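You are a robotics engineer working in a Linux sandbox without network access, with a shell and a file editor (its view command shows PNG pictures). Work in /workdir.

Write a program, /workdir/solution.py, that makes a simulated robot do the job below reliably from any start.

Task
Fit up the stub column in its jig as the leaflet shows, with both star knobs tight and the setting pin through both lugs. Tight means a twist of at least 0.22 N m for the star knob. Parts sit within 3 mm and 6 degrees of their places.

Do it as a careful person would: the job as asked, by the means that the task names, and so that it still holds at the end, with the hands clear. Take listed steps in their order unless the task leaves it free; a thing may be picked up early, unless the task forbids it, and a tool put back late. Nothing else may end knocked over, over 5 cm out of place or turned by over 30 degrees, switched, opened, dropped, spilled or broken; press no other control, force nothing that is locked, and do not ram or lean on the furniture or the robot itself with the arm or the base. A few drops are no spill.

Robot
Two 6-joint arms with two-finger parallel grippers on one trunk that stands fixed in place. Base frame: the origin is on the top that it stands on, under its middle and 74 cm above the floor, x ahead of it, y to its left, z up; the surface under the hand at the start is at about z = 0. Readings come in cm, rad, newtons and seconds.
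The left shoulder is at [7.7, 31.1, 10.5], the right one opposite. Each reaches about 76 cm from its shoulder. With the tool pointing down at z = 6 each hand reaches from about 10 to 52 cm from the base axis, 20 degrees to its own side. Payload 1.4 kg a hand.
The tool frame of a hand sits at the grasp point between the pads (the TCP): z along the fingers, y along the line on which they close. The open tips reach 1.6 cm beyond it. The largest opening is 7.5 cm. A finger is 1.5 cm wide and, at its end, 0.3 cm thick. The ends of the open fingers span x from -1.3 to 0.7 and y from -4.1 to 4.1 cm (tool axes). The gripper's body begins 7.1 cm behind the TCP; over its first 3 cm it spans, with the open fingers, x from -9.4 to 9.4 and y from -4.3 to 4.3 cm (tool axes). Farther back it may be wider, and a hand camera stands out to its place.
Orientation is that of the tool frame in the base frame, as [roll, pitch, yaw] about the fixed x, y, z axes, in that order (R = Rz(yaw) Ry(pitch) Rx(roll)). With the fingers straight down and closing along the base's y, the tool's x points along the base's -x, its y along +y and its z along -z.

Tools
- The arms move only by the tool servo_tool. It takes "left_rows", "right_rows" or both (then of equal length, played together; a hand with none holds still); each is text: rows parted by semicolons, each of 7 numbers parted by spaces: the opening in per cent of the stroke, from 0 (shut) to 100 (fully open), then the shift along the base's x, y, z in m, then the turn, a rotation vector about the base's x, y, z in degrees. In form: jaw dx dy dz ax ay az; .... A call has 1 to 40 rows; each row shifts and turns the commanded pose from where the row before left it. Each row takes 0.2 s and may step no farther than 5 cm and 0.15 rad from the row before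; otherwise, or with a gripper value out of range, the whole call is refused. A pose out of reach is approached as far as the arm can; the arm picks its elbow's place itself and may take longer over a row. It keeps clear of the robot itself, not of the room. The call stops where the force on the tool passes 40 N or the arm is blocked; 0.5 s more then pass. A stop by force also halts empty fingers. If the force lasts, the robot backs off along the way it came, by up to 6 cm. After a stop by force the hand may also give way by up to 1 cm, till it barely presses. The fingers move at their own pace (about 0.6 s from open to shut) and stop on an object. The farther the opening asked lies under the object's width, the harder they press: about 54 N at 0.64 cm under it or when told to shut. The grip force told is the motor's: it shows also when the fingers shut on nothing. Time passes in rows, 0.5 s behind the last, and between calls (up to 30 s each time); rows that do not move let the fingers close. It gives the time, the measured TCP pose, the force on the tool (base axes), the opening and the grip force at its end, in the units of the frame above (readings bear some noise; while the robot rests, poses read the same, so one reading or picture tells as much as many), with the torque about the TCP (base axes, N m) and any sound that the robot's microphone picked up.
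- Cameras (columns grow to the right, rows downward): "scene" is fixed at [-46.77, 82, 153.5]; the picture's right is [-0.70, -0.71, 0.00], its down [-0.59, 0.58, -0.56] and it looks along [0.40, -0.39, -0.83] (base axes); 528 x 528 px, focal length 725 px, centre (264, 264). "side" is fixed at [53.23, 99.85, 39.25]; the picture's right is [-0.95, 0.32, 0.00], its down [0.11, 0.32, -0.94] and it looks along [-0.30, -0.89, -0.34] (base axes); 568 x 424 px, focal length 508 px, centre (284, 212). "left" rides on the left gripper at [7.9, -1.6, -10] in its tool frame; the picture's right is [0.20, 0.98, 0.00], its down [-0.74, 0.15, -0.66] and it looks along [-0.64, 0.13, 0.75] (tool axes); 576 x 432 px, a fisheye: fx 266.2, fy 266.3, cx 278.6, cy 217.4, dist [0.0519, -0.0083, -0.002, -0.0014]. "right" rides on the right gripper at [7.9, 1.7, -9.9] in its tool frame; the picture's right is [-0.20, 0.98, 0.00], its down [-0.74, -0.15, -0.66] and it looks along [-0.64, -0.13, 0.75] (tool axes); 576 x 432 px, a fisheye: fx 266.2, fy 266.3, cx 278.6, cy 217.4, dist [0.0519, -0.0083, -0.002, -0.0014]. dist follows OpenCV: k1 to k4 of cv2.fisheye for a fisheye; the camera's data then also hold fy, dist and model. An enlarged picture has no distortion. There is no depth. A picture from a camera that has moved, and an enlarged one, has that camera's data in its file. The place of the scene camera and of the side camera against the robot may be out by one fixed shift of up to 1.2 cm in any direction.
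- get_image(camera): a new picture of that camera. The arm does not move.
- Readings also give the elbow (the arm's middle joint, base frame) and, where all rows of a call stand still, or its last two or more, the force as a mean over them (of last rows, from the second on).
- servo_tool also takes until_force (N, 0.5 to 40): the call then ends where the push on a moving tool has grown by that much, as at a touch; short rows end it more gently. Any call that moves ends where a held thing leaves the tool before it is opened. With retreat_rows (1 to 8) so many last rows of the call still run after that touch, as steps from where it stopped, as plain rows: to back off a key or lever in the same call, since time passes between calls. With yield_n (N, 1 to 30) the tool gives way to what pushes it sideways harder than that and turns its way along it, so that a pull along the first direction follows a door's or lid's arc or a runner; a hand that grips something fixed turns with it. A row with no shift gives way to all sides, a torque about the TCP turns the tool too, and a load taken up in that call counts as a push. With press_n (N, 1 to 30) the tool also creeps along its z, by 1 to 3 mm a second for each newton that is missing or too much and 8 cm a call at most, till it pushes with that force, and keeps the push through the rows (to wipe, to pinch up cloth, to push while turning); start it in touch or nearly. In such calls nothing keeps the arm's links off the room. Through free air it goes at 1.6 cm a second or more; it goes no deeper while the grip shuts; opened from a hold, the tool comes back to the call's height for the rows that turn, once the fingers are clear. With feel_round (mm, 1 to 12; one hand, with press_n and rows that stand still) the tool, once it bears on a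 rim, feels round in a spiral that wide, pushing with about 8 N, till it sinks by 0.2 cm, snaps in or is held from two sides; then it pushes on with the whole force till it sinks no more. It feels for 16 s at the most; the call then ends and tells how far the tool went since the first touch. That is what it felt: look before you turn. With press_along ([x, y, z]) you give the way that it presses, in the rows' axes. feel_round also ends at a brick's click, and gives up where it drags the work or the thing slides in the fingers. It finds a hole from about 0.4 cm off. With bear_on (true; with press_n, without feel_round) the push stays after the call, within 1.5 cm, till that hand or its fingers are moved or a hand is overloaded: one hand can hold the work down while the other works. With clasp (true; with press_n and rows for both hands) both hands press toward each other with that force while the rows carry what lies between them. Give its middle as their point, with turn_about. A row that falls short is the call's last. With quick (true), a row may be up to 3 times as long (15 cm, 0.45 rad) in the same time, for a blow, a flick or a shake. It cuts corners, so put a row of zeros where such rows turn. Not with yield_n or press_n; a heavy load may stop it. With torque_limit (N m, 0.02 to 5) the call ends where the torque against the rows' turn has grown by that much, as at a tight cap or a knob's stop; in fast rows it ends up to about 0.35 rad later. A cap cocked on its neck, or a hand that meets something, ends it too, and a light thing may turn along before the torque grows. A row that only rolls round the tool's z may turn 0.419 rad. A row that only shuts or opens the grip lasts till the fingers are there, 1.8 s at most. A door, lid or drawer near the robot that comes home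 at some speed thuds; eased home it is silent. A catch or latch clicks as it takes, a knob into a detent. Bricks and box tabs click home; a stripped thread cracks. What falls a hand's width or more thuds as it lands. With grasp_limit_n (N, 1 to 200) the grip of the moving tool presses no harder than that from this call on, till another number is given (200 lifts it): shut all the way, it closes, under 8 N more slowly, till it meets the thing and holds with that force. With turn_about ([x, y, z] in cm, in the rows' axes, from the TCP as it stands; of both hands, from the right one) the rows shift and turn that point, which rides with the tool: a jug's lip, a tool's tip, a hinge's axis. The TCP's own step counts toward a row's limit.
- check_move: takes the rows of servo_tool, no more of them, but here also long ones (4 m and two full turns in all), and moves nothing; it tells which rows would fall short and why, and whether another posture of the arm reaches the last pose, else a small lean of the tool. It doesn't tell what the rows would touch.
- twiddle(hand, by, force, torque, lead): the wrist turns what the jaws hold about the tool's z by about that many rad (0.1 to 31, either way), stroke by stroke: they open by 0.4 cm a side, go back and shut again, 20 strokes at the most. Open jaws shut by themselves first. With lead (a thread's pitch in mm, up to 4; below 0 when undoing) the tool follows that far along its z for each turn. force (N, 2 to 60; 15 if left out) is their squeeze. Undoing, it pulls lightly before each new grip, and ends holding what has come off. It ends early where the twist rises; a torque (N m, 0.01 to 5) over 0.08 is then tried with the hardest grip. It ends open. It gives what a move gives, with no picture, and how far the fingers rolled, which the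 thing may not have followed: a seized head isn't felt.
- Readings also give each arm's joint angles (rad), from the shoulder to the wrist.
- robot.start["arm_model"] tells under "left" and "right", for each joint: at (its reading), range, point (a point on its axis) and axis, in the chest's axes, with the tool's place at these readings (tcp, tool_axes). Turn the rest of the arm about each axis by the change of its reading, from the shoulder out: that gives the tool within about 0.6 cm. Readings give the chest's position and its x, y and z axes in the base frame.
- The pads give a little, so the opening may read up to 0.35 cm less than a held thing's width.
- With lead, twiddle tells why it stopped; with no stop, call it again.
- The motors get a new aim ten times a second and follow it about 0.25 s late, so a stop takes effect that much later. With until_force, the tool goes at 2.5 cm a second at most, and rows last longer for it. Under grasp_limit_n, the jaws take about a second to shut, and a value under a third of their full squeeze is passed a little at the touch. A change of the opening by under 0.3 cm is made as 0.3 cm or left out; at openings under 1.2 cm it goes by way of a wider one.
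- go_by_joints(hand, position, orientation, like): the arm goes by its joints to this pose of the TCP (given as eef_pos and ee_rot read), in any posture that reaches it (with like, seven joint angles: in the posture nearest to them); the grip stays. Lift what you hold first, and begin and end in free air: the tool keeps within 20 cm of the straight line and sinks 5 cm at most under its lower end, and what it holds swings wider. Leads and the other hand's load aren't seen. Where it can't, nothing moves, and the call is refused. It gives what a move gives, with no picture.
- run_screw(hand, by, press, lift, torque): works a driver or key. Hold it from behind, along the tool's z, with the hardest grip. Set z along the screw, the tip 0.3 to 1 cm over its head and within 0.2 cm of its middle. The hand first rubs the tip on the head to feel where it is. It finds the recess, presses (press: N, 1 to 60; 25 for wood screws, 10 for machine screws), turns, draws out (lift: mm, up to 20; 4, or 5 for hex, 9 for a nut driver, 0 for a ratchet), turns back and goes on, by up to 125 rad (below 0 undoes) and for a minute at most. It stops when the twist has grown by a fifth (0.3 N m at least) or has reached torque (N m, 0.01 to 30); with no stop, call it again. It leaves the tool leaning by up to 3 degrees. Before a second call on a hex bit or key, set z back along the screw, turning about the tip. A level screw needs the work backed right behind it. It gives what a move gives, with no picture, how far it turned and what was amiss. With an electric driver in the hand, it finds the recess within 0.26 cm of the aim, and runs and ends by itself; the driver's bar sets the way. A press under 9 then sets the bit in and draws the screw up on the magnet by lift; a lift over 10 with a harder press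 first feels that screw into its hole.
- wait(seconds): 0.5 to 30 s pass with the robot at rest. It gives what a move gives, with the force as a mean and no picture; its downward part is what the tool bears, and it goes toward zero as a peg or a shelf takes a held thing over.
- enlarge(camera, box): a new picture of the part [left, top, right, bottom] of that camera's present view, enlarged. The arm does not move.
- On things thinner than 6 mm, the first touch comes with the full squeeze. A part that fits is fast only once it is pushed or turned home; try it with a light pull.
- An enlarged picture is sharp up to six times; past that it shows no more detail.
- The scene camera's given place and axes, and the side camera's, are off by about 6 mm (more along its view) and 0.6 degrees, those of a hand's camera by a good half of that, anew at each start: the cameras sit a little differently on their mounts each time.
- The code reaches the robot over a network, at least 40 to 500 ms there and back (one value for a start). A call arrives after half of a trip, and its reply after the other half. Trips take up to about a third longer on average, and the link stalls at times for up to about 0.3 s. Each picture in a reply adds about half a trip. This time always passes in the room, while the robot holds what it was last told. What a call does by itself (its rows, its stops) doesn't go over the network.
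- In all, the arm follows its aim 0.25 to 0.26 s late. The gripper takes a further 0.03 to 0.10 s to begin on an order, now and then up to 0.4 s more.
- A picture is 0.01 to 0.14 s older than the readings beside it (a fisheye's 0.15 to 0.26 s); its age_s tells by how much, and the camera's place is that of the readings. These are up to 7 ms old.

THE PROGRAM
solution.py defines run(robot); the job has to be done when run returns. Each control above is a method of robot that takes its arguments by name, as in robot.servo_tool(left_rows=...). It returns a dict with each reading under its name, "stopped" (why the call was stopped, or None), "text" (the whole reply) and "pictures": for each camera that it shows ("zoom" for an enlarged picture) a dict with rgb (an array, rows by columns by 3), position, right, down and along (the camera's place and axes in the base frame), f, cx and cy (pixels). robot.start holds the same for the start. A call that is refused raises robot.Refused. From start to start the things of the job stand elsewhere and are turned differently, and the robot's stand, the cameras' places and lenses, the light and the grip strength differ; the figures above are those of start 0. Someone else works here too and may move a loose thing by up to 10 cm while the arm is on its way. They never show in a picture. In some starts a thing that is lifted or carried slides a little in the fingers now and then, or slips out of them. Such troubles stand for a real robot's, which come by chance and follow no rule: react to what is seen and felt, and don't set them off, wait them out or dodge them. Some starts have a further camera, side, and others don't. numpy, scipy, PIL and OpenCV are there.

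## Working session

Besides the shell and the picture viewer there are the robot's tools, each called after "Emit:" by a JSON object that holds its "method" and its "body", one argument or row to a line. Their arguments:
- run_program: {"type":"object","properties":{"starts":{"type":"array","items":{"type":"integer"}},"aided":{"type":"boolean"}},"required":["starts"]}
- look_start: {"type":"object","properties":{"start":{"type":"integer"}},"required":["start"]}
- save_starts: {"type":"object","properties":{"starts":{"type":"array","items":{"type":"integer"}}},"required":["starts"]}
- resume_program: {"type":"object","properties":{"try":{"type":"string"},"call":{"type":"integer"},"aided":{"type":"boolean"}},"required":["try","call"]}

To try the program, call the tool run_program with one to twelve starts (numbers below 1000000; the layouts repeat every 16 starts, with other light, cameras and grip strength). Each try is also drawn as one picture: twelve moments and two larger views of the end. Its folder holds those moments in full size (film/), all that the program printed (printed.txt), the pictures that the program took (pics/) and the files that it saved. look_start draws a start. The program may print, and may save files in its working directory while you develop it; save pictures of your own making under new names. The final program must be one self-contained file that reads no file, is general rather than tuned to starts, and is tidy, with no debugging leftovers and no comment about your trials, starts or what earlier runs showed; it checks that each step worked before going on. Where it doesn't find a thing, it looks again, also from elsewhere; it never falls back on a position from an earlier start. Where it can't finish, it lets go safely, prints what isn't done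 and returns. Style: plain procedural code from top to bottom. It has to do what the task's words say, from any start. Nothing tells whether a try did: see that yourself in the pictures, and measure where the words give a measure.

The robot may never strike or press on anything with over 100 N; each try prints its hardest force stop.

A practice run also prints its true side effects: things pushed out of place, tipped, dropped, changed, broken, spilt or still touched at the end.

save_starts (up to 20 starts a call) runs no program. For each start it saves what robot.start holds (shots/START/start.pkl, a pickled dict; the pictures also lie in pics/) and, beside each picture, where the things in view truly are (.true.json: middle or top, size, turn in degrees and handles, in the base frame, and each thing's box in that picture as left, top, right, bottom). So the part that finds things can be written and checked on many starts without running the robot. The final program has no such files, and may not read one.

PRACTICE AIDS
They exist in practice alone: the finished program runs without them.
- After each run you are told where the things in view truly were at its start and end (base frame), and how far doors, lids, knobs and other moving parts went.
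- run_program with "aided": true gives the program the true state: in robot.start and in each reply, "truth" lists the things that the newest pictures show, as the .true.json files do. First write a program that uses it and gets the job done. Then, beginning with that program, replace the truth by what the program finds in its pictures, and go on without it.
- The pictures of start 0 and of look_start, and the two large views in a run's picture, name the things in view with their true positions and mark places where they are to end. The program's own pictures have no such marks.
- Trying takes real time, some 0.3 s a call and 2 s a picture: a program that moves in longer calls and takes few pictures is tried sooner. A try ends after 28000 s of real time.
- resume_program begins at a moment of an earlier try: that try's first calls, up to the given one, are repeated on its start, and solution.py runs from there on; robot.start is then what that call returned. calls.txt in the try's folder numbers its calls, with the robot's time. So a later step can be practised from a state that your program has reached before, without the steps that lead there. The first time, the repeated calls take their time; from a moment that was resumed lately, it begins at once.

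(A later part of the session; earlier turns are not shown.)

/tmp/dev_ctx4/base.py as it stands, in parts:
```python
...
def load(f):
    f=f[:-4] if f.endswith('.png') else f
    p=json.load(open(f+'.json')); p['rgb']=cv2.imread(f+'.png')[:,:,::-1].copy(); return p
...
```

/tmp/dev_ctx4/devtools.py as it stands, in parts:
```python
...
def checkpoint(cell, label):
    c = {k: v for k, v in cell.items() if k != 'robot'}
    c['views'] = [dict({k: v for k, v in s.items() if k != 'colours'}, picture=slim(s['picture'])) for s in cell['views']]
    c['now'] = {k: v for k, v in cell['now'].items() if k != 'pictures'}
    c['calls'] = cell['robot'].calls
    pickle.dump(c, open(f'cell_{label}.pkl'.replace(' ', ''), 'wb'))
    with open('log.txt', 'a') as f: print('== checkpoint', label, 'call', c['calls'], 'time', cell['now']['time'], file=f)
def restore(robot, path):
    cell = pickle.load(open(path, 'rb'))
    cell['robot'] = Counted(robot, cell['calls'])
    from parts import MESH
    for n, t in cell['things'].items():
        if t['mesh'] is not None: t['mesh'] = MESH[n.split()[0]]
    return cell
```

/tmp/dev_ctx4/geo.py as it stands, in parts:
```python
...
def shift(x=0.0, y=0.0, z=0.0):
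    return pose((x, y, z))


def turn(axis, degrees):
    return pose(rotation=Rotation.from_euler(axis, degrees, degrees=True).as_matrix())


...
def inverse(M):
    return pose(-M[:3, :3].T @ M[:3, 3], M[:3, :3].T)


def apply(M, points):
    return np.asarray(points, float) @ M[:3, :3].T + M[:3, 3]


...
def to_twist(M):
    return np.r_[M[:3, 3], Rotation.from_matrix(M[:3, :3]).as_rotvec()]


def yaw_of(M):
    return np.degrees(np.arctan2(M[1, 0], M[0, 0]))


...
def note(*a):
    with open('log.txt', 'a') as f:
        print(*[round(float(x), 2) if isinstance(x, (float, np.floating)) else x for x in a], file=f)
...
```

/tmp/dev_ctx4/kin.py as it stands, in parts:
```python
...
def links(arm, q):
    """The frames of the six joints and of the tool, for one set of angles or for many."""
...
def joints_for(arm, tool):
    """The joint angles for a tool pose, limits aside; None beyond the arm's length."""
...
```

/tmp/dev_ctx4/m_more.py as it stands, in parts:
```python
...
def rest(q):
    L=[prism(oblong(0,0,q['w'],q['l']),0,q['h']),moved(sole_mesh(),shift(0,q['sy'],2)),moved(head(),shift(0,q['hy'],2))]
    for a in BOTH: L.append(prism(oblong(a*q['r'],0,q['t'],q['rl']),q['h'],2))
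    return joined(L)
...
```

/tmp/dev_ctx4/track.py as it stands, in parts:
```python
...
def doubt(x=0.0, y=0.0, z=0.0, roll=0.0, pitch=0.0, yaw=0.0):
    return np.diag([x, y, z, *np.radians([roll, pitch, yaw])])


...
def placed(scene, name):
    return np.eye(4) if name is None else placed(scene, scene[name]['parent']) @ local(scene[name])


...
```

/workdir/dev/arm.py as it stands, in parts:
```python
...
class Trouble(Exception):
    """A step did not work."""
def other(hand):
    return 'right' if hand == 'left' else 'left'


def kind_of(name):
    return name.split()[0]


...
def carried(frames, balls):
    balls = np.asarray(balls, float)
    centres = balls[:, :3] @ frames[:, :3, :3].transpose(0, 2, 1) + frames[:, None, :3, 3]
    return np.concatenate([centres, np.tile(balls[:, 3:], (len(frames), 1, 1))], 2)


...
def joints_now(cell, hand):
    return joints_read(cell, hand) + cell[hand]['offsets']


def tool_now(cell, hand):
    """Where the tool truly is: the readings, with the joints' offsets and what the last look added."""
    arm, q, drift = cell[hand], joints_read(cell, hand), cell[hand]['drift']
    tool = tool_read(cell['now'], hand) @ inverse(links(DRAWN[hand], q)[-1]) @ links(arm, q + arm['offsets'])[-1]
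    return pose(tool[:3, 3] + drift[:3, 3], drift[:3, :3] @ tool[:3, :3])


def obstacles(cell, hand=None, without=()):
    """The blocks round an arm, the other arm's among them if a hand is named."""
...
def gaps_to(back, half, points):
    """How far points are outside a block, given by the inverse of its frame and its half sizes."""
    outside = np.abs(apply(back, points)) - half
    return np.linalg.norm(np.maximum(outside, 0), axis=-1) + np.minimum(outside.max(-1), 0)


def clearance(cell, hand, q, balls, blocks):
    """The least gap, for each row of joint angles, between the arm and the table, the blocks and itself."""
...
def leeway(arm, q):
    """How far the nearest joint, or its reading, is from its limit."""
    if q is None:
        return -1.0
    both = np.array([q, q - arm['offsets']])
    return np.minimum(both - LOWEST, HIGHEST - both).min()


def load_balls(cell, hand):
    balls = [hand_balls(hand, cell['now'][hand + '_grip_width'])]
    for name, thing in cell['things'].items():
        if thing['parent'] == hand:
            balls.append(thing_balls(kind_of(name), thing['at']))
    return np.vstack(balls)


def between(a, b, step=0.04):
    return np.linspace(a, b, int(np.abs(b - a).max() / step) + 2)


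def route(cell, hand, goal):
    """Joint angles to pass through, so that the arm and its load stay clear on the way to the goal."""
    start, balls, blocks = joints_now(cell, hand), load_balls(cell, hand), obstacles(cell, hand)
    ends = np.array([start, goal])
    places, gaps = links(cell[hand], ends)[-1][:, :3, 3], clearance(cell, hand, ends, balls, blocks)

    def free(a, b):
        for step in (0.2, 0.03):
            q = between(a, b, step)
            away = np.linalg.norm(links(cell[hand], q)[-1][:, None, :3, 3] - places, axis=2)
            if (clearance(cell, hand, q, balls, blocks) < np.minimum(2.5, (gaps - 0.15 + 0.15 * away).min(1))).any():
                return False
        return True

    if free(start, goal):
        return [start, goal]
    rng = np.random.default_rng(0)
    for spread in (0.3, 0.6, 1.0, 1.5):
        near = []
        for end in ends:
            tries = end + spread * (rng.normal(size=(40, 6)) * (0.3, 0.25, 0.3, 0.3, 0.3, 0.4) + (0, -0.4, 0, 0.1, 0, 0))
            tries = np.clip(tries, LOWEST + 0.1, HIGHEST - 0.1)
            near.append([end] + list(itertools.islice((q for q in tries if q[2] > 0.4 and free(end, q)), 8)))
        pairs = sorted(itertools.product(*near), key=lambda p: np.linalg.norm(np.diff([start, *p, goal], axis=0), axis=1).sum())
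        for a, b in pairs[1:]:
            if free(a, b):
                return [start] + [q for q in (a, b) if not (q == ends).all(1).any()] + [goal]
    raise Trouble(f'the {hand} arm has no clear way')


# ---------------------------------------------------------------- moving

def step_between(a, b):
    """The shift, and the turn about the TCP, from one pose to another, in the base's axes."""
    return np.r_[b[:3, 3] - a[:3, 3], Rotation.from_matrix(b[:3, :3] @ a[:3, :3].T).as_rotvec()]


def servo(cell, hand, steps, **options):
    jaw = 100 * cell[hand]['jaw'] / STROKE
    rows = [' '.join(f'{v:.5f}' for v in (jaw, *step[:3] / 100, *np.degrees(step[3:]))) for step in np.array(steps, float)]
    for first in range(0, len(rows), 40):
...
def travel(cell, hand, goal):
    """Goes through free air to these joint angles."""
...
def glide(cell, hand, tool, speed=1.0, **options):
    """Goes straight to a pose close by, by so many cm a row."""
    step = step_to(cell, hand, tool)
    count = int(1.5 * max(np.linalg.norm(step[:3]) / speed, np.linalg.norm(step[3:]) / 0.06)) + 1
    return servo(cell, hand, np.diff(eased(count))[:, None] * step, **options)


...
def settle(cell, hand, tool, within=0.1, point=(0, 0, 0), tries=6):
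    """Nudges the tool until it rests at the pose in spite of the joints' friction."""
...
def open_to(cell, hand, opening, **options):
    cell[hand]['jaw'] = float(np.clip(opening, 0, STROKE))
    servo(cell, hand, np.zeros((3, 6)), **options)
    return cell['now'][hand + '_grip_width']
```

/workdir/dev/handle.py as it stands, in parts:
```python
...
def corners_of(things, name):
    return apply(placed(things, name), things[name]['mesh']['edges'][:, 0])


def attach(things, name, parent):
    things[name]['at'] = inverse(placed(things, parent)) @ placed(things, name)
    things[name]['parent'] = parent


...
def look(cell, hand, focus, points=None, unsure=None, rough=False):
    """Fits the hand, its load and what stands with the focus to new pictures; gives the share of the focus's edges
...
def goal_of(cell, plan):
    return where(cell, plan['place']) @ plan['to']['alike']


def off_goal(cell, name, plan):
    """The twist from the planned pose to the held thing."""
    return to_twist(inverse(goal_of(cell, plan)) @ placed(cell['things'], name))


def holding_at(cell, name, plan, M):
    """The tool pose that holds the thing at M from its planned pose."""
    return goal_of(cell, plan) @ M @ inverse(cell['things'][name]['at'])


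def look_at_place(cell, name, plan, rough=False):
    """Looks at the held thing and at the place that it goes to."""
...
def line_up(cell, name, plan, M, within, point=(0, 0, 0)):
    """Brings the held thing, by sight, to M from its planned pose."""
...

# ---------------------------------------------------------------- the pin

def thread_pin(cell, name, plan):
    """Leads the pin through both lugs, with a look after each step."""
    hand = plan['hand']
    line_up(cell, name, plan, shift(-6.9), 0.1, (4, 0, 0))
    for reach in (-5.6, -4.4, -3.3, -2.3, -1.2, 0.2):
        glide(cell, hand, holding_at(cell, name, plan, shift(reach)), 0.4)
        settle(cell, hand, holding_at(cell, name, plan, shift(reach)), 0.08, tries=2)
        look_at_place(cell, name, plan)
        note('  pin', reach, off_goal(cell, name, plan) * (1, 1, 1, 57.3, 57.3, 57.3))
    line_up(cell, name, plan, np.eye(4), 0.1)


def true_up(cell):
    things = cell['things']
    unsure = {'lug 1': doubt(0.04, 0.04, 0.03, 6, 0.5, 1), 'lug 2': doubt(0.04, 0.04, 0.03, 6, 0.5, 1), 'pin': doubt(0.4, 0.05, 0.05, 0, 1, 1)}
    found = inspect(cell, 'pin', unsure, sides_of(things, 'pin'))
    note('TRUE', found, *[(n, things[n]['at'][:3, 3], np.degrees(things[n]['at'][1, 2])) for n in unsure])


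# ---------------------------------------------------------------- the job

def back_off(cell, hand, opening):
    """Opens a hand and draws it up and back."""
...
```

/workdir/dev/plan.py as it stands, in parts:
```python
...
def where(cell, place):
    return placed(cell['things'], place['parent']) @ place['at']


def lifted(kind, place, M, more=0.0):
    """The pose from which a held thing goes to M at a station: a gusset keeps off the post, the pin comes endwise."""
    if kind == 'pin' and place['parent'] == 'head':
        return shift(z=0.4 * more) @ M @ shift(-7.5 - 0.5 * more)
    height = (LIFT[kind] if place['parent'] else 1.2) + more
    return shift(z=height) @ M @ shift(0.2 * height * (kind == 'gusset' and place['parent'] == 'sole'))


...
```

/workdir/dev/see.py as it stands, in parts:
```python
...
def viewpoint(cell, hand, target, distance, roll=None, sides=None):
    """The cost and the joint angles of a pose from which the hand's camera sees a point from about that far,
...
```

```bash
cd /workdir && cat > /tmp/r1.py <<'E'
import sys; sys.path.insert(0,'/workdir/dev')
import os; os.chdir('/tmp')
from handle import *
import pickle
for run in ['028_start113','028_start114']:
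    f=sorted(__import__('glob').glob(f'/workdir/runs/{run}/cell_trouble*.pkl'))
    cell=pickle.load(open(f'/workdir/runs/{run}/cell_trouble2.pkl','rb'))
    plan,name=cell['plan']; hand=plan['hand']
    M, back = goal_of(cell, plan), inverse(cell['things'][name]['at'])
    balls, blocks = load_balls(cell, hand), obstacles(cell, hand)
    start=joints_now(cell,hand)
    print(run,name,hand,'start',start,clearance(cell,hand,start,balls,blocks), leeway(cell[hand],start), plan['place']['parent'])
    for more in (2,1,0):
        q=joints_for(cell[hand],lifted(kind_of(name), plan['place'], M, more) @ back)
        print(more,q,leeway(cell[hand],q),clearance(cell,hand,q,balls,blocks))
    qs=between(start,q,0.05); print(clearance(cell,hand,qs,balls,blocks))
    print('other',joints_now(cell,other(hand)))
E
python3 /tmp/r1.py
```

```text
028_start113 pin right start [-0.33 -0.48  2.55  0.36  0.34  0.38] [2.07] 0.4760000000000004 head
2 [ 1.35 -0.13  1.87  0.98 -0.71 -1.32] 0.5352506762229257 [2.06]
1 [ 1.33 -0.13  1.89  0.95 -0.7  -1.3 ] 0.5668903370770693 [1.56]
0 [ 1.32 -0.13  1.91  0.92 -0.69 -1.28] 0.5981985893472044 [1.06]
[ 2.07  2.02  2.04  2.22  2.78  3.44  3.71  3.82  3.95  4.1   4.27  4.44  4.63  4.84  5.05  5.27  5.35  5.39  5.    4.31  3.85  3.72  3.91  4.07  3.94  2.94  2.14  1.13  0.08 -0.25 -0.29 -0.12  0.17
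  0.1   1.06]
other [ 0.5  -0.34  1.73  1.21 -0.01 -0.01]
028_start114 gusset 1 left start [-0.92 -0.08  2.12  0.46  0.2   0.29] [2.74] 0.9346041719826492 sole
2 [-0.36 -0.68  2.42  0.78  0.22  0.29] 0.6387739599966693 [0.16]
1 [-0.35 -0.67  2.45  0.73  0.21  0.29] 0.6010162082322448 [0.33]
0 [-0.35 -0.66  2.49  0.69  0.21  0.29] 0.5641839119632692 [0.51]
[ 2.74  3.04  3.39  2.67  1.68  0.12 -0.39 -0.44  0.41  1.   -0.14 -0.09  0.51]
other [-0.5  -0.34  1.73  1.21  0.    0.01]
```

```bash
cd /workdir && cat dev/S; dev/S 111:207 111:208 111:209 111:210 111:211 111:213
```

```text
#!/usr/bin/env python
# S run:k run:wk ... (run sticks) -> /tmp/a.png ; tiles 432 px, 4 a row
import sys,glob,cv2,numpy as np
d=sorted(glob.glob('/workdir/runs/*'))[-1]; ims=[]
for k in sys.argv[1:]:
    if ':' in k: r,k=k.split(':'); d=sorted(glob.glob('/workdir/runs/*start'+r) or glob.glob('/workdir/runs/'+r+'*'))[-1]
    fs=sorted(glob.glob(d+'/snaps/*.jpg')); n=int(k.lstrip('w')); im=cv2.imread(fs[n-1 if n>0 else n])
    im=im[:,:576] if k[0]=='w' else im[:,-576:]
    ims.append(cv2.resize(cv2.dilate(im,np.ones((1,1))),(460,460),interpolation=cv2.INTER_AREA))
while len(ims)>3 and len(ims)%3: ims.append(0*ims[0])
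im=np.vstack([np.hstack(ims[i:i+3]) for i in range(0,len(ims),3)])
cv2.imwrite('/tmp/a.png',(255*(im/255.)**0.75).astype(np.uint8))
```

View /tmp/a.png

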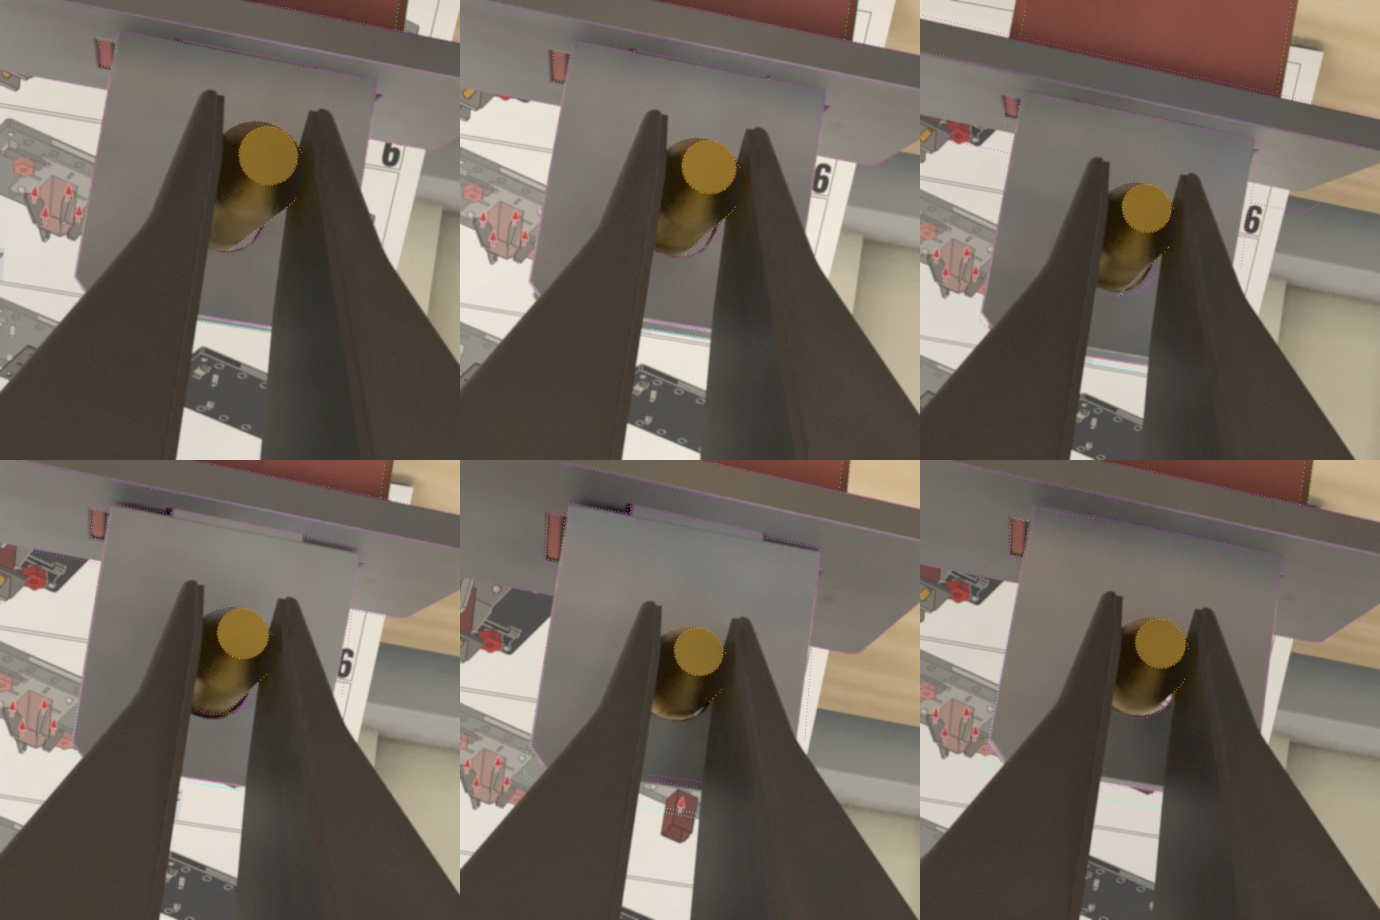

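```bash
cd /workdir && sed -n 438,468p runs/028_start114/log.txt | cut -c1-150; for s in 111 113 114; do grep -h "IN PLACE" runs/028_start$s/log.txt | cut -c1-90; done; grep -h "  seat [0-9]" runs/028_start*/log.txt | cut -c1-12 | sort | uniq -c | sort -k3,3n | awk '{print $3}' | uniq -c
```

```text
   moved sole [ 0.02 -0.02  0.    0.08  0.1  -0.03]
   moved gusset 3 [ 0.01  0.01 -0.   -0.1  -0.18  0.31]
== checkpoint carried gusset 3 call 643 time 1394.3
look 113 sole jigg=0.77/306 sole=0.78/442 gus3=0.78/199 hand [ 0.02 -0.09  0.02 -0.06  0.09 -0.13]
   moved sole [-0.01 -0.01 -0.01 -0.06  0.07 -0.03]
   moved gusset 3 [ 0.03 -0.02  0.03 -0.14 -0.46 -0.16]
  lined 0.15 0.66 [ 0.06 -0.04  0.91 -4.38  2.47 -0.  ]
look 114 sole jigg=0.76/298 sole=0.77/438 gus3=0.77/198 hand [ 0.1  -0.08 -0.01 -0.09 -0.01 -0.03]
   moved sole [-0.   -0.01 -0.    0.01 -0.02  0.01]
   moved gusset 3 [ 0.04 -0.01  0.01 -0.1  -0.3  -0.09]
  lined 0.17 0.34 [ 0.08 -0.03  0.93 -4.06  2.66  0.07]
look 115 sole jigg=0.77/297 sole=0.78/440 gus3=0.78/197 hand [ 0.06 -0.04  0.01  0.02  0.06 -0.03]
   moved sole [ 0.   -0.    0.    0.   -0.    0.01]
   moved gusset 3 [ 0.03 -0.    0.01  0.03 -0.19 -0.02]
  lined 0.09 0.19 [-0.02 -0.02  0.92 -3.98  2.89 -0.04]
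  seat 0 [ 0.07 -0.02  0.1  -0.74  0.52  0.4 ] [-1.7, -2.6, -1.5]
look 116 sole jigg=0.74/290 sole=0.78/429 gus3=0.76/180 hand [ 0.04 -0.02  0.01  0.07  0.06 -0.07]
   moved sole [ 0.01 -0.    0.    0.01  0.02  0.01]
   moved gusset 3 [ 0.03 -0.    0.   -0.15 -0.24 -0.15]
  seat seen [ 0.11  0.01  0.11 -0.93  0.34  0.18]
look 117 gusset 3 jigg=0.79/314 gus3=0.80/278 hand [-0.02  0.13 -0.02 -0.   -0.09 -0.04]
   moved gusset 3 [ 0.29 -0.01  0.07 -0.09 -0.36 -0.03]
IN PLACE gusset 3 0.8 [ 0.29 -0.01  0.07 -0.09 -0.36 -0.03]
TROUBLE the gusset 3 is not in its place None 
== checkpoint trouble 0 call 675 time 1441.1
look 118 jig jigg=0.78/277 hand [-0.02 -0.28 -0.14  0.39 -0.62 -0.29]
   moved jig [0. 0. 0. 0. 0. 0.]
look 119 gusset 3 jigg=0.77/235 gus3=0.65/189 hand [ 0.01  0.04  0.01 -0.16  0.01  0.04]
   moved gusset 3 [-0.06  0.   -0.23 -0.21 -0.65  0.93]
PICK gusset 3 left lean 0 cost 4.68 t 1466.5
look 120 gusset 3 jigg=0.82/193 gus3=0.00/0 hand [-0.02 -0.1  -0.09  0.4  -0.29 -0.32]
IN PLACE sole 0.73 [-0.01  0.01  0.02  0.14 -0.29  0.27]
IN PLACE strap 2 0.67 [-0.01 -0.01  0.03 -0.44  0.56 -0.32]
IN PLACE strap 1 0.54 [ 0.04 -0.09  0.14 -0.66 -1.85 -0.06]
IN PLACE knob 1 0.76 [-0.04  0.   -0.08  0.19  0.81  1.41]
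IN PLACE knob 2 0.74 [-0.06  0.02 -0.04 -0.42  0.96  1.15]
IN PLACE post 0.56 [ 0.03  0.08 -0.07 -0.19  0.01 -0.08]
IN PLACE gusset 2 0.79 [-0.05 -0.   -0.    0.18  0.07  0.52]
IN PLACE gusset 2 0.66 [ 0.06 -0.01 -0.02 -0.24  0.04  0.05]
IN PLACE gusset 1 0.77 [-0.    0.02 -0.01  0.06 -0.02  0.38]
IN PLACE gusset 4 0.83 [ 0.04 -0.    0.02 -0.04 -0.4  -0.04]
IN PLACE gusset 3 0.8 [ 0.11  0.03 -0.01  0.08  1.67 -0.18]
IN PLACE head 0.75 [ 0.02  0.05  0.08 -0.05  0.38 -0.04]
IN PLACE lug 2 0.66 [-0.09 -0.    0.18 -0.26 -2.42 -0.03]
IN PLACE lug 1 0.7 [0.05 0.02 0.05 0.25 0.   0.24]
IN PLACE pin 0.2 [0. 0. 0. 0. 0. 0.]
IN PLACE sole 0.77 [-0.02  0.    0.01  0.05 -0.26 -0.11]
IN PLACE strap 1 0.7 [-0.09 -0.    0.04  0.04  0.63 -0.06]
IN PLACE strap 2 0.66 [-0.04 -0.07 -0.02  0.2   0.11 -0.19]
IN PLACE knob 1 0.65 [ 0.19 -0.19  0.    0.    0.    0.3 ]
IN PLACE knob 1 0.71 [-0.03 -0.01 -0.08 -0.29  1.21  1.21]
IN PLACE knob 2 0.76 [-0.03  0.03 -0.04  0.13  0.58  0.9 ]
IN PLACE post 0.64 [ 0.05  0.04 -0.06  0.07  0.03 -0.05]
IN PLACE gusset 4 0.79 [ 0.14  0.21  0.    0.    0.   -0.15]
IN PLACE gusset 4 0.71 [ 0.   -0.02 -0.03 -0.01 -0.39  0.4 ]
IN PLACE gusset 2 0.67 [ 0.05 -0.02  0.    0.    0.   -0.75]
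IN PLACE gusset 2 0.81 [ 0.09  0.03 -0.02 -0.08  1.22  0.17]
IN PLACE gusset 3 0.78 [ 0.03 -0.    0.    0.    0.    0.02]
IN PLACE gusset 3 0.88 [ 0.09 -0.03 -0.01  0.11  1.32 -0.01]
IN PLACE gusset 1 0.79 [-0.06 -0.07  0.    0.    0.   -0.09]
IN PLACE gusset 1 0.87 [ 0.02  0.02 -0.   -0.27 -0.3   0.11]
IN PLACE head 0.73 [-0.03 -0.05  0.02 -0.12 -0.44 -0.05]
IN PLACE lug 2 0.69 [ 0.07 -0.01 -0.01  0.25 -0.32  0.08]
IN PLACE lug 1 0.64 [-0.01  0.03  0.03 -0.14 -0.25 -0.57]
IN PLACE sole 0.78 [ 0.03 -0.02 -0.01  0.07 -0.29 -0.13]
IN PLACE strap 2 0.74 [ 0.02 -0.05 -0.04  0.31  0.19  0.12]
IN PLACE strap 1 0.73 [ 0.14  0.25  0.    0.    0.   -1.83]
IN PLACE strap 1 0.73 [-0.01 -0.06 -0.    0.41  0.66 -0.08]
IN PLACE knob 2 0.77 [-0.04  0.01 -0.09 -0.26  0.84  0.8 ]
IN PLACE knob 1 0.61 [0.4  0.32 0.   0.   0.   0.91]
IN PLACE knob 1 0.74 [-0.02  0.01 -0.14 -0.12  0.97  1.61]
IN PLACE post 0.67 [ 0.04  0.   -0.05 -0.28 -0.03  0.04]
IN PLACE gusset 3 0.8 [ 0.29 -0.01  0.07 -0.09 -0.36 -0.03]
IN PLACE gusset 3 0.77 [-0.    0.08  0.08 -1.08  0.04  1.06]
      3 0
      2 1
      1 2
```

```bash
cd /workdir && cat > /tmp/r2.py <<'E'
import sys; sys.path.insert(0,'/workdir/dev')
import os; os.chdir('/tmp')
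from handle import *
import pickle,time
def explain(cell,hand,q,balls,blocks):
    frames = links(cell[hand], np.atleast_2d(q))
    limbs = np.concatenate([carried(frames[k], b) for k, b in ARM_BALLS.items()], 1)
    gripper = carried(frames[-1], balls)
    own = gripper[:, (balls[:, 3] > 0) & (balls[:, 3] < 3)][:, :, None] - limbs[:, None, :8] * (1, 1, 1, -1)
    print('  own',(np.linalg.norm(own[..., :3], axis=3) - own[..., 3]).min() + 2)
    ev = np.concatenate([limbs[:, 3:], gripper], 1)[0]
    r=[]
    for back, half in zip(*blocks):
        g=gaps_to(back,half,ev[:,:3])-ev[:,3]; r.append((g.min(),inverse(back)[:3,3],half,g.argmin(),ev[g.argmin()]))
    for x in sorted(r,key=lambda x:x[0])[:3]: print('  ',*x)
for run in ['028_start113','028_start114']:
    cell=pickle.load(open(f'/workdir/runs/{run}/cell_trouble2.pkl','rb'))
    plan,name=cell['plan']; hand=plan['hand']
    M, back = goal_of(cell, plan), inverse(cell['things'][name]['at'])
    balls, blocks = load_balls(cell, hand), obstacles(cell, hand)
    start=joints_now(cell,hand)
    q=joints_for(cell[hand],lifted(kind_of(name), plan['place'], M, 2) @ back)
    print(run); explain(cell,hand,start,balls,blocks); explain(cell,hand,q,balls,blocks)
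    t=time.time(); clearance(cell,hand,between(start,q,0.2),balls,blocks); print(time.time()-t,len(balls))
E
python3 /tmp/r2.py
```

```text
028_start113
  own 9.752084952458823
   2.0736191276669613 [ 33.32 -34.12   3.  ] [0.4  1.35 0.2 ] 80 [ 31.63 -33.6    4.92   0.  ]
   2.1043270457167296 [ 37.84 -33.29   3.  ] [0.4  1.35 0.2 ] 183 [ 38.56 -33.66   5.29   0.  ]
   2.4153679843377645 [ 33.32 -34.12   2.4 ] [0.4 2.  0.4] 80 [ 31.63 -33.6    4.92   0.  ]
  own 10.73134995395619
   2.059182262688517 [30.32 -0.09 14.57] [2.2 0.3 2.5] 186 [27.96 -0.81 16.47  0.  ]
   2.064495356572951 [-3.   0.  19.5] [ 4.5  4.5 10.5] 172 [ 5.66  1.33 18.66  2.1 ]
   2.924018138769363 [31.95 -0.06 12.33] [4.7 2.8 0.3] 185 [27.96 -0.49 15.31  0.  ]
0.009132862091064453 193
028_start114
  own 9.712111614368649
   2.741155312048347 [28.68 -4.99  1.  ] [ 7.75 10.    1.  ] 180 [27.81  4.69  4.74  0.  ]
   4.002316390465828 [27.01 -0.99  7.1 ] [1.2 0.3 0.9] 23 [28.39  3.12  8.81  0.  ]
   4.226048801917584 [36.27 -0.88  3.9 ] [2.2 0.3 2.5] 173 [30.93  2.69  4.78  0.  ]
  own 9.720333364135453
   0.15653856268962496 [ 6.  30.   7.5] [5.5 5.5 7.5] 172 [13.47 23.4  14.2   2.1 ]
   1.0063843424076353 [32.06 25.07  6.97] [2.5 2.5 5. ] 195 [28.55 25.39 11.24  0.  ]
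   2.5062159181839334 [32.06 25.05 12.27] [2.5 1.  0.3] 210 [28.55 25.39 12.14  0.  ]
0.004532337188720703 217
```

```bash
cd /workdir && python3 - <<'E'
import re
s=open('dev/arm.py').read()
a=s.index('def route('); b=s.index('# ---------------------------------------------------------------- moving')
new='''def route(cell, hand, goal):
    """Joint angles to pass through, so that the arm and its load stay clear on the way to the goal.
    Random paths grow from both ends till two can be joined; the berth is lessened where none can."""
    start, balls, blocks = joints_now(cell, hand), load_balls(cell, hand), obstacles(cell, hand)
    ends, rng = np.array([start, goal]), np.random.default_rng(len(cell['failures']))
    places, gaps = links(cell[hand], ends)[-1][:, :3, 3], clearance(cell, hand, ends, balls, blocks)

    def free(a, b):
        for step in (0.2, 0.03):
            q = between(a, b, step)
            away = np.linalg.norm(links(cell[hand], q)[-1][:, None, :3, 3] - places, axis=2)
            if (clearance(cell, hand, q, balls, blocks) < np.minimum(berth, (gaps - 0.15 + 0.06 * berth * away).min(1))).any():
                return False
        return True

    def length(path):
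        return np.linalg.norm(np.diff(path, axis=0), axis=1).sum()

    for berth in (2.5, 1.6, 1.0):
        if free(start, goal):
            return [start, goal]
        trees, found = ([[start]], [[goal]]), []
        for count in range(500):
            side = count % 2
            path = trees[side][int(len(trees[side]) * rng.random() ** 2)]
            step = rng.normal(size=6) * (0.3, 0.25, 0.3, 0.3, 0.3, 0.4) + rng.random() * np.array([0, -0.6, 0, 0.1, 0, 0])
            q = np.clip(path[-1] + rng.uniform(0.1, 0.7 + count / 500) * step, LOWEST + 0.15, HIGHEST - 0.15)
            if q[2] > 0.4 and free(path[-1], q):
                trees[side].append(path + [q])
                joins = sorted((path + [q] + rest[::-1] for rest in trees[1 - side]), key=length)
                found += [join[::1 - 2 * side] for join in joins[:3] if free(q, join[len(path) + 1])]
            if len(found) > 5 or found and count > 150:
                break
        if found:
            path = min(found, key=length)
            for k in range(len(path) - 2, 0, -1):
                if free(path[k - 1], path[k + 1]):
                    del path[k]
            return path
    raise Trouble(f'the {hand} arm has no clear way')


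'''
open('dev/arm.py','w').write(s[:a]+new+s[b:])
E
cat > /tmp/r3.py <<'E'
import sys; sys.path.insert(0,'/workdir/dev')
import os; os.environ["OPENBLAS_NUM_THREADS"]="1"; os.chdir('/tmp')
from handle import *
import pickle,time
for run in ['028_start113','028_start114']:
    cell=pickle.load(open(f'/workdir/runs/{run}/cell_trouble2.pkl','rb'))
    plan,name=cell['plan']; hand=plan['hand']
    M, back = goal_of(cell, plan), inverse(cell['things'][name]['at'])
    balls, blocks = load_balls(cell, hand), obstacles(cell, hand)
    for more in (2,0):
      q=joints_for(cell[hand],lifted(kind_of(name), plan['place'], M, more) @ back)
      for k in range(3):
        cell['failures'].append(0)
        t=time.time()
        try:
            p=route(cell,hand,q); print(run,more,len(p),round(time.time()-t,1),np.linalg.norm(np.diff(p,axis=0),axis=1), np.linalg.norm(p[0]-p[-1]), [clearance(cell,hand,between(a,b),balls,blocks).min().round(2) for a,b in zip(p,p[1:])])
        except Trouble as e: print(e,time.time()-t)
E
python3 /tmp/r3.py
```

```text
028_start113 2 3 7.1 [2.81 0.16] 2.7919587855652694 [np.float64(1.72), np.float64(1.89)]
028_start113 2 3 5.8 [2.75 0.23] 2.7919587855652694 [np.float64(2.07), np.float64(1.89)]
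028_start113 2 3 6.0 [2.63 0.44] 2.7919587855652694 [np.float64(1.87), np.float64(1.86)]
028_start113 0 4 1.9 [2.8  0.47 0.09] 2.716421346993839 [np.float64(2.07), np.float64(1.5), np.float64(1.06)]
028_start113 0 4 1.4 [0.4  2.54 0.22] 2.716421346993839 [np.float64(2.07), np.float64(2.14), np.float64(1.06)]
028_start113 0 5 2.2 [0.17 2.6  0.32 0.32] 2.716421346993839 [np.float64(2.07), np.float64(4.17), np.float64(2.0), np.float64(1.06)]
028_start114 2 4 1.6 [0.46 0.88 0.32] 0.9262805331577607 [np.float64(2.74), np.float64(0.49), np.float64(0.16)]
028_start114 2 5 0.5 [0.15 0.22 1.3  0.7 ] 0.9262805331577607 [np.float64(2.74), np.float64(2.83), np.float64(1.54), np.float64(0.16)]
028_start114 2 3 0.6 [0.92 0.39] 0.9262805331577607 [np.float64(2.26), np.float64(0.16)]
028_start114 0 3 1.1 [1.31 0.73] 0.9226684607216823 [np.float64(2.51), np.float64(0.51)]
028_start114 0 3 1.9 [0.82 0.41] 0.9226684607216823 [np.float64(2.39), np.float64(0.51)]
028_start114 0 5 2.4 [0.36 0.48 1.08 0.17] 0.9226684607216823 [np.float64(2.74), np.float64(7.26), np.float64(0.64), np.float64(0.46)]
```

```bash
cd /workdir && cp solution.py dev/full.py && python3 - <<'E'
s=open('dev/handle.py').read()
a=s.index('def thread_pin('); b=s.index('def true_up(')
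new='''def thread_pin(cell, name, plan):
    """Leads the pin through the near lug and into the far one, rather low, as a lifted lug would lock on it."""
    hand, alike = plan['hand'], plan['to']['alike']
    line_up(cell, name, plan, shift(-6.9), 0.1, (4, 0, 0))
    for reach, drop in ((-5.6, 0), (-4.4, 0.04), (-3.4, 0.04), (-2.7, 0.07), (ENTERED, 0.1)):
        low = inverse(alike) @ shift(z=-drop) @ alike @ shift(reach)
        glide(cell, hand, holding_at(cell, name, plan, low), 0.3)
        look_at_place(cell, name, plan)
        note('  pin', reach, off_goal(cell, name, plan) * (1, 1, 1, 57.3, 57.3, 57.3))
        if reach < ENTERED:
            settle(cell, hand, holding_at(cell, name, plan, low), 0.1, (3, 0, 0), 3)


def pushing(g):
    """The pose, in the pin's frame, in which the shut fingers of this grip touch the pin's rear end."""
    tool = shift(z=-0.3) @ g['tool']
    rim = np.array([(back, 0, z) for z, _, back, *_ in FINGER] + [(front, 0, z) for z, front, *_ in FINGER[::-1]])
    points = apply(tool, np.linspace(rim[:-1], rim[1:], 30).reshape(-1, 3))
    return shift(-4.5 - points[np.abs(points[:, 2]) < 0.33, 0].max()) @ tool


'''
s=s[:a]+new+s[b:]
s=s.replace('''# ---------------------------------------------------------------- the pin
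''','''# ---------------------------------------------------------------- the pin

ENTERED = -2.0

''')
open('dev/handle.py','w').write(s)
E
cat > solution.py <<'E'
import os; os.environ["OPENBLAS_NUM_THREADS"]="1"
import sys; sys.path.insert(0,'/workdir/dev')
from handle import *
from devtools import *
import traceback, see
def watch(cell,obs,label):
    things=cell['things']
    unsure = {'lug 1': doubt(0.04, 0.04, 0.06, 6, 0.5, 1), 'lug 2': doubt(0.04, 0.04, 0.06, 6, 0.5, 1), 'pin': doubt(0.4, 0.07, 0.07, 0, 1.5, 1.5),'post':doubt(.04,.04,.02,1,1,.6)}
    copy={k:dict(v) for k,v in things.items()}
    c=dict(cell,things=copy)
    if copy['pin']['parent']!='head': attach(copy,'pin','head')
    for k in range(2): f=look(c,obs,'pin',np.vstack([corners_of(copy,n) for n in ('pin','lug 1','lug 2')]),unsure)
    for n in ('lug 1','lug 2','pin'):
        if things[n]['parent']=='head': things[n]['at']=copy[n]['at']
    G=inverse(goal_of(cell,cell['plan'][0]) @ inverse(cell['plan'][0]['to']['alike']) @ turn('z',0 if cell['plan'][0]['to']['alike'][0,0]>0 else 180))
    out=[]
    for n in ('lug 1','lug 2'):
        M=G@placed(copy,n); out+=[n,M[:3,3],round(np.degrees(M[0,2]),1)]
    M=G@placed(copy,'pin')
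    note('WATCH',label,f,*out,'pin',M[:3,3],np.degrees(M[1:3,0]))
def run(robot):
    cell=restore(robot,'/workdir/runs/028_start111/cell_carriedpin.pkl')
    try:
        plan,name=cell['plan']; hand=plan['hand']; obs=other(hand); things=cell['things']
        note(hand,plan['grip']['lean'],to_twist(plan['to']['alike']))
        ob=see.obstacles; see.obstacles=lambda c: ob(c,obs)
        cost,q=viewpoint(cell,obs,where(cell,plan['place'])[:3,3],20,sides=np.array([(0,a*.9,.43) for a in BOTH])@turn('z',yaw_of(where(cell,plan['place'])))[:3,:3].T)
        see.obstacles=ob
        travel(cell,obs,q); look(cell,obs,'jig',rough=True)
        checkpoint(cell,'obs')
        thread_pin(cell,name,plan)
        watch(cell,obs,'held')
        g=dict(plan['grip'])
        attach(things,'pin','head')
        open_to(cell,hand,g['opening'])
        watch(cell,obs,'released')
        P=pushing(g); note('push',P[:3,3],g['tool'][:3,3])
        glide(cell,hand,goal_of(cell,plan)@shift(ENTERED-0.8)@P,0.5)
        open_to(cell,hand,0)
        look(cell,hand,'head',corners_of(things,'lug 1'))
        settle(cell,hand,goal_of(cell,plan)@shift(ENTERED-0.8)@P,0.12)
        checkpoint(cell,'pushready')
        for x in (-2,-1.4,-0.7,0):
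            glide(cell,hand,goal_of(cell,plan)@shift(x)@P,0.3)
            settle(cell,hand,goal_of(cell,plan)@shift(x)@P,0.12,tries=2)
            look(cell,hand,'head',corners_of(things,'lug 1'))
            note('finger',to_twist(inverse(goal_of(cell,plan))@tool_now(cell,hand)@inverse(P))[:3], apply(inverse(goal_of(cell,plan))@tool_now(cell,hand)@inverse(P),(-4.5,0,0)))
            things['pin']['at']=plan['place']['at']@plan['to']['alike']@shift(x)
            watch(cell,obs,x)
        glide(cell,hand,goal_of(cell,plan)@shift(-2)@P,0.3)
        watch(cell,obs,'off')
        checkpoint(cell,'pushed')
    except Exception as e:
        note(traceback.format_exc()); checkpoint(cell,'fail'); print('FAIL',repr(e))
E
```

```text
(no output)
```

Emit:
{"method": "resume_program", "body": {
  "try": "028_start111",
  "call": 1023
}}

```text
start 111: the program ran to its end; ended at 2015 s after 101 calls; force stops 0; side effects: none; picture: runs/029_start111/film.png
truly, at the start (base frame, cm): sole plate middle [26.5, 39.7, 2.3], turned -90.0 degrees; slotted head plate middle [39.5, 39.6, 2.3], turned -90.0 degrees; square post middle [56.7, 53.1, 5.3], turned -98.0 degrees; stiffener gusset middle [38.3, -7.2, 4.7], turned 150.0 degrees; stiffener gusset middle [35.8, -11.6, 4.7], turned 150.0 degrees; stiffener gusset middle [33.3, -15.9, 4.7], turned 150.0 degrees; stiffener gusset middle [30.8, -20.2, 4.7], turned 150.0 degrees; fork lug middle [45.6, -11.5, 3.9], turned 150.0 degrees; fork lug middle [43.1, -15.8, 3.9], turned 150.0 degrees; setting pin middle [39.1, -22.7, 3.4], turned -120.0 degrees; clamp strap middle [11.1, 48.0, 0.5], turned -112.0 degrees; clamp strap middle [33.1, 64.7, 0.5], turned -115.0 degrees; star knob middle [45.3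, 11.6, 1.2], turned 75.0 degrees; star knob middle [19.4, -14.6, 1.2], turned 102.0 degrees; plate rest middle [31.8, 39.7, 1.0], turned -90.0 degrees; gusset holder middle [38.1, -15.8, 1.6], turned -120.0 degrees
truly, at the end (base frame, cm): sole plate middle [32.0, 15.0, 2.3], turned -90.0 degrees; slotted head plate middle [32.1, 15.1, 12.3], turned 90.0 degrees; square post middle [32.0, 15.0, 7.3], turned -90.0 degrees; stiffener gusset middle [32.0, 19.5, 5.3], turned 91.0 degrees; stiffener gusset middle [36.5, 15.0, 5.3], turned 0.0 degrees; stiffener gusset middle [27.5, 15.0, 5.3], turned -179.0 degrees; stiffener gusset middle [32.0, 10.5, 5.3], turned -90.0 degrees; fork lug middle [30.5, 15.1, 14.5], turned -90.0 degrees; fork lug middle [34.0, 15.0, 14.5], turned -90.0 degrees; setting pin middle [32.5, 15.1, 15.2], turned -90.0 degrees; clamp strap middle [36.5, 24.0, 3.1], turned 90.0 degrees; clamp strap middle [27.4, 5.9, 3.1], turned 90.0 degrees; star knob middle [27.5, 6.0, 4.8], turned -55.0 degrees; star knob middle [36.5, 24.0, 4.8], turned 100.0 degrees; plate rest middle [31.8, 39.7, 1.0], turned -90.0 degrees; stub column leaflet middle [64.4, 5.3, 13.3], turned -85.0 degrees
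```

```bash
cd /workdir; grep -v "^   moved\|  miss" runs/029_start111/log.txt | grep -v "^look" | cut -c1-190
```

```text
left 45 [0. 0. 0. 0. 0. 0.]
== checkpoint obs call 1025 time 1910.6
  lined 0.31 1.58 [-7.18  0.03  0.03  0.4  -1.25 -0.88]
  lined 0.19 0.55 [-7.05 -0.06  0.07  0.18  0.1  -0.51]
  lined 0.08 0.52 [-6.9   0.01 -0.05  0.16  0.36  0.33]
  pin -5.6 [-5.63 -0.09  0.15 -0.07  0.16 -0.35]
  pin -4.4 [-4.52 -0.05  0.14 -0.75 -0.29 -0.51]
  pin -3.4 [-3.52 -0.06  0.13 -0.27 -0.96  0.45]
  pin -2.7 [-2.86 -0.02  0.13 -0.08 -0.66 -0.08]
  pin -2.0 [-2.19 -0.05  0.05 -0.32 -2.28 -0.23]
WATCH held 0.63 lug 1 [-1.89  0.15 -2.53] 0.0 lug 2 [ 1.3   0.14 -2.54] -0.7 pin [-2.53  0.1   0.02] [0.97 1.84]
WATCH released 0.66 lug 1 [-1.89  0.16 -2.54] -0.0 lug 2 [ 1.3   0.13 -2.54] -0.7 pin [-2.36  0.12  0.02] [-1.38  3.49]
push [-6.17  0.    0.28] [-4.53  0.    0.58]
== checkpoint pushready call 1090 time 1988.4
finger [-2.11 -0.07 -0.06] [-6.61 -0.01 -0.04]
WATCH -2 0.75 lug 1 [-1.93  0.15 -2.54] -0.1 lug 2 [ 1.27  0.13 -2.53] -0.9 pin [-2.08  0.17  0.  ] [1.22 0.63]
finger [-1.47  0.    0.1 ] [-5.97  0.03  0.08]
WATCH -1.4 0.81 lug 1 [-1.9   0.15 -2.54] -0.6 lug 2 [ 1.27  0.11 -2.53] -0.8 pin [-1.34  0.08  0.03] [-0.09  1.52]
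finger [-0.68 -0.03 -0.  ] [-5.18 -0.06 -0.02]
WATCH -0.7 0.8 lug 1 [-1.86  0.15 -2.53] 0.2 lug 2 [ 1.34  0.14 -2.54] -0.4 pin [-0.53  0.1   0.04] [-0.45  1.56]
finger [ 0.02 -0.02 -0.  ] [-4.48 -0.01  0.02]
WATCH 0 0.69 lug 1 [-1.88  0.15 -2.56] 0.0 lug 2 [ 1.3   0.08 -2.54] -0.8 pin [ 0.04 -0.04  0.1 ] [-2.36  2.26]
WATCH off 0.79 lug 1 [-1.88  0.2  -2.55] 0.1 lug 2 [ 1.31  0.13 -2.54] -0.6 pin [0.17 0.11 0.05] [-1.16  1.58]
== checkpoint pushed call 1124 time 2012.9
```

```bash
cd /workdir && grep "^look\|WATCH\|AGAIN" runs/029_start111/log.txt | cut -c1-150 | tail -32; dev/S 111:-1 w-1 -4
```

```text
look 4 head jigg=0.62/221 head=0.62/212 pinn=0.74/112 hand [0.03 0.   0.01 0.02 0.06 0.13]
look 5 head jigg=0.66/196 head=0.64/261 pinn=0.75/108 hand [ 0.04  0.01  0.01 -0.13  0.11 -0.1 ]
look 6 head jigg=0.66/176 head=0.64/272 pinn=0.81/100 hand [ 0.03 -0.03  0.03  0.02  0.08  0.07]
look 7 head jigg=0.71/148 head=0.62/278 pinn=0.76/93 hand [ 0.03 -0.04  0.02  0.01 -0.02  0.  ]
look 8 head jigg=0.71/128 head=0.63/289 pinn=0.78/88 hand [ 0.01  0.04  0.01 -0.05 -0.13 -0.05]
look 9 head jigg=0.64/130 head=0.62/297 pinn=0.77/87 hand [-0.   -0.01  0.02 -0.07 -0.05  0.  ]
look 10 pin jigg=0.73/137 pinn=0.66/153 hand [-0.03  0.12  0.01 -0.21 -0.01 -0.04]
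look 11 pin jigg=0.73/133 pinn=0.63/156 hand [-0.03  0.    0.01 -0.   -0.09  0.01]
WATCH held 0.63 lug 1 [-1.89  0.15 -2.53] 0.0 lug 2 [ 1.3   0.14 -2.54] -0.7 pin [-2.53  0.1   0.02] [0.97 1.84]
look 12 pin jigg=0.75/132 pinn=0.66/153 hand [-0.01 -0.02 -0.01  0.06 -0.02 -0.1 ]
look 13 pin jigg=0.78/128 pinn=0.66/154 hand [ 0.01  0.03  0.01 -0.08  0.03 -0.02]
WATCH released 0.66 lug 1 [-1.89  0.16 -2.54] -0.0 lug 2 [ 1.3   0.13 -2.54] -0.7 pin [-2.36  0.12  0.02] [-1.38  3.49]
look 14 head jigg=0.66/193 head=0.59/299 hand [ 0.04  0.16 -0.07  0.07  0.17  0.12]
look 15 head jigg=0.66/169 head=0.67/327 hand [-0.06 -0.07 -0.03  0.11 -0.09 -0.06]
look 16 pin jigg=0.76/121 pinn=0.77/156 hand [ 0.    0.02 -0.01 -0.01 -0.03 -0.04]
look 17 pin jigg=0.76/124 pinn=0.75/157 hand [-0.01  0.    0.01 -0.   -0.02  0.05]
WATCH -2 0.75 lug 1 [-1.93  0.15 -2.54] -0.1 lug 2 [ 1.27  0.13 -2.53] -0.9 pin [-2.08  0.17  0.  ] [1.22 0.63]
look 18 head jigg=0.71/142 head=0.67/326 hand [-0.02 -0.07  0.04  0.   -0.01 -0.16]
look 19 pin jigg=0.74/121 pinn=0.81/168 hand [ 0.01 -0.02 -0.05  0.06 -0.04 -0.01]
look 20 pin jigg=0.76/124 pinn=0.81/167 hand [-0.   -0.    0.01 -0.02  0.02  0.04]
WATCH -1.4 0.81 lug 1 [-1.9   0.15 -2.54] -0.6 lug 2 [ 1.27  0.11 -2.53] -0.8 pin [-1.34  0.08  0.03] [-0.09  1.52]
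look 21 head jigg=0.70/124 head=0.64/327 hand [ 0.    0.02 -0.03 -0.02  0.01 -0.01]
look 22 pin jigg=0.73/119 pinn=0.80/176 hand [ 0.04  0.04 -0.01 -0.07  0.13 -0.06]
look 23 pin jigg=0.74/120 pinn=0.80/180 hand [ 0.02 -0.01  0.01  0.    0.05  0.15]
WATCH -0.7 0.8 lug 1 [-1.86  0.15 -2.53] 0.2 lug 2 [ 1.34  0.14 -2.54] -0.4 pin [-0.53  0.1   0.04] [-0.45  1.56]
look 24 head jigg=0.73/109 head=0.66/326 hand [-0.02  0.    0.01  0.03  0.04 -0.02]
look 25 pin jigg=0.74/115 pinn=0.69/184 hand [ 0.02  0.04 -0.04 -0.06 -0.04 -0.26]
look 26 pin jigg=0.74/117 pinn=0.69/179 hand [-0.08 -0.07  0.02  0.11 -0.2   0.07]
WATCH 0 0.69 lug 1 [-1.88  0.15 -2.56] 0.0 lug 2 [ 1.3   0.08 -2.54] -0.8 pin [ 0.04 -0.04  0.1 ] [-2.36  2.26]
look 27 pin jigg=0.75/118 pinn=0.79/176 hand [ 0.03  0.03  0.04 -0.14  0.13 -0.05]
look 28 pin jigg=0.75/114 pinn=0.79/177 hand [-0.02  0.   -0.01  0.02 -0.03 -0.01]
WATCH off 0.79 lug 1 [-1.88  0.2  -2.55] 0.1 lug 2 [ 1.31  0.13 -2.54] -0.6 pin [0.17 0.11 0.05] [-1.16  1.58]
```

View /tmp/a.png

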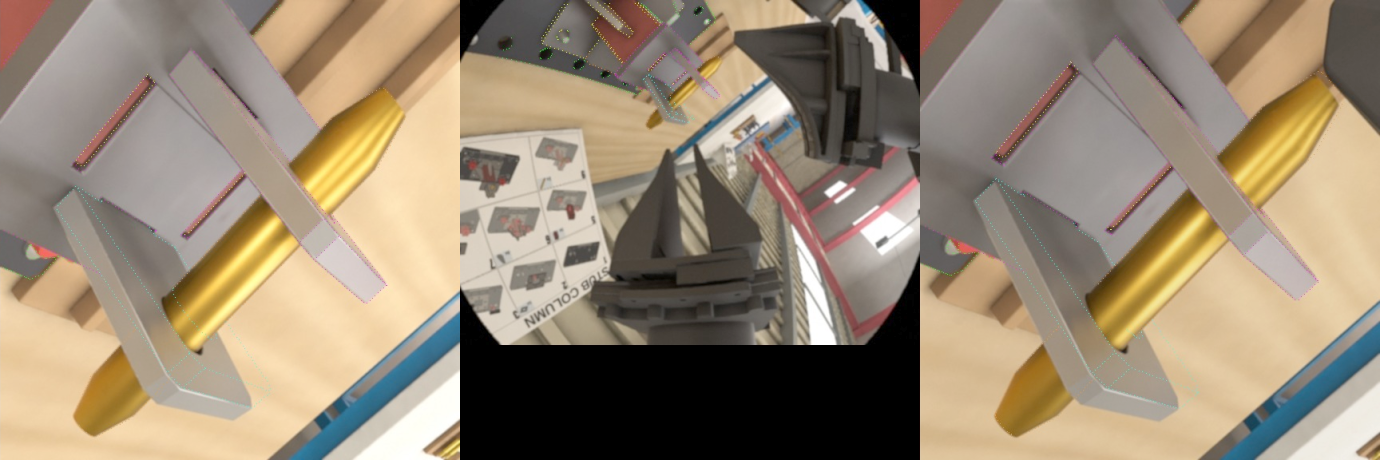

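```bash
cd /workdir && dev/S 111:11 13 17 20 23 26
```

```text
(no output)
```

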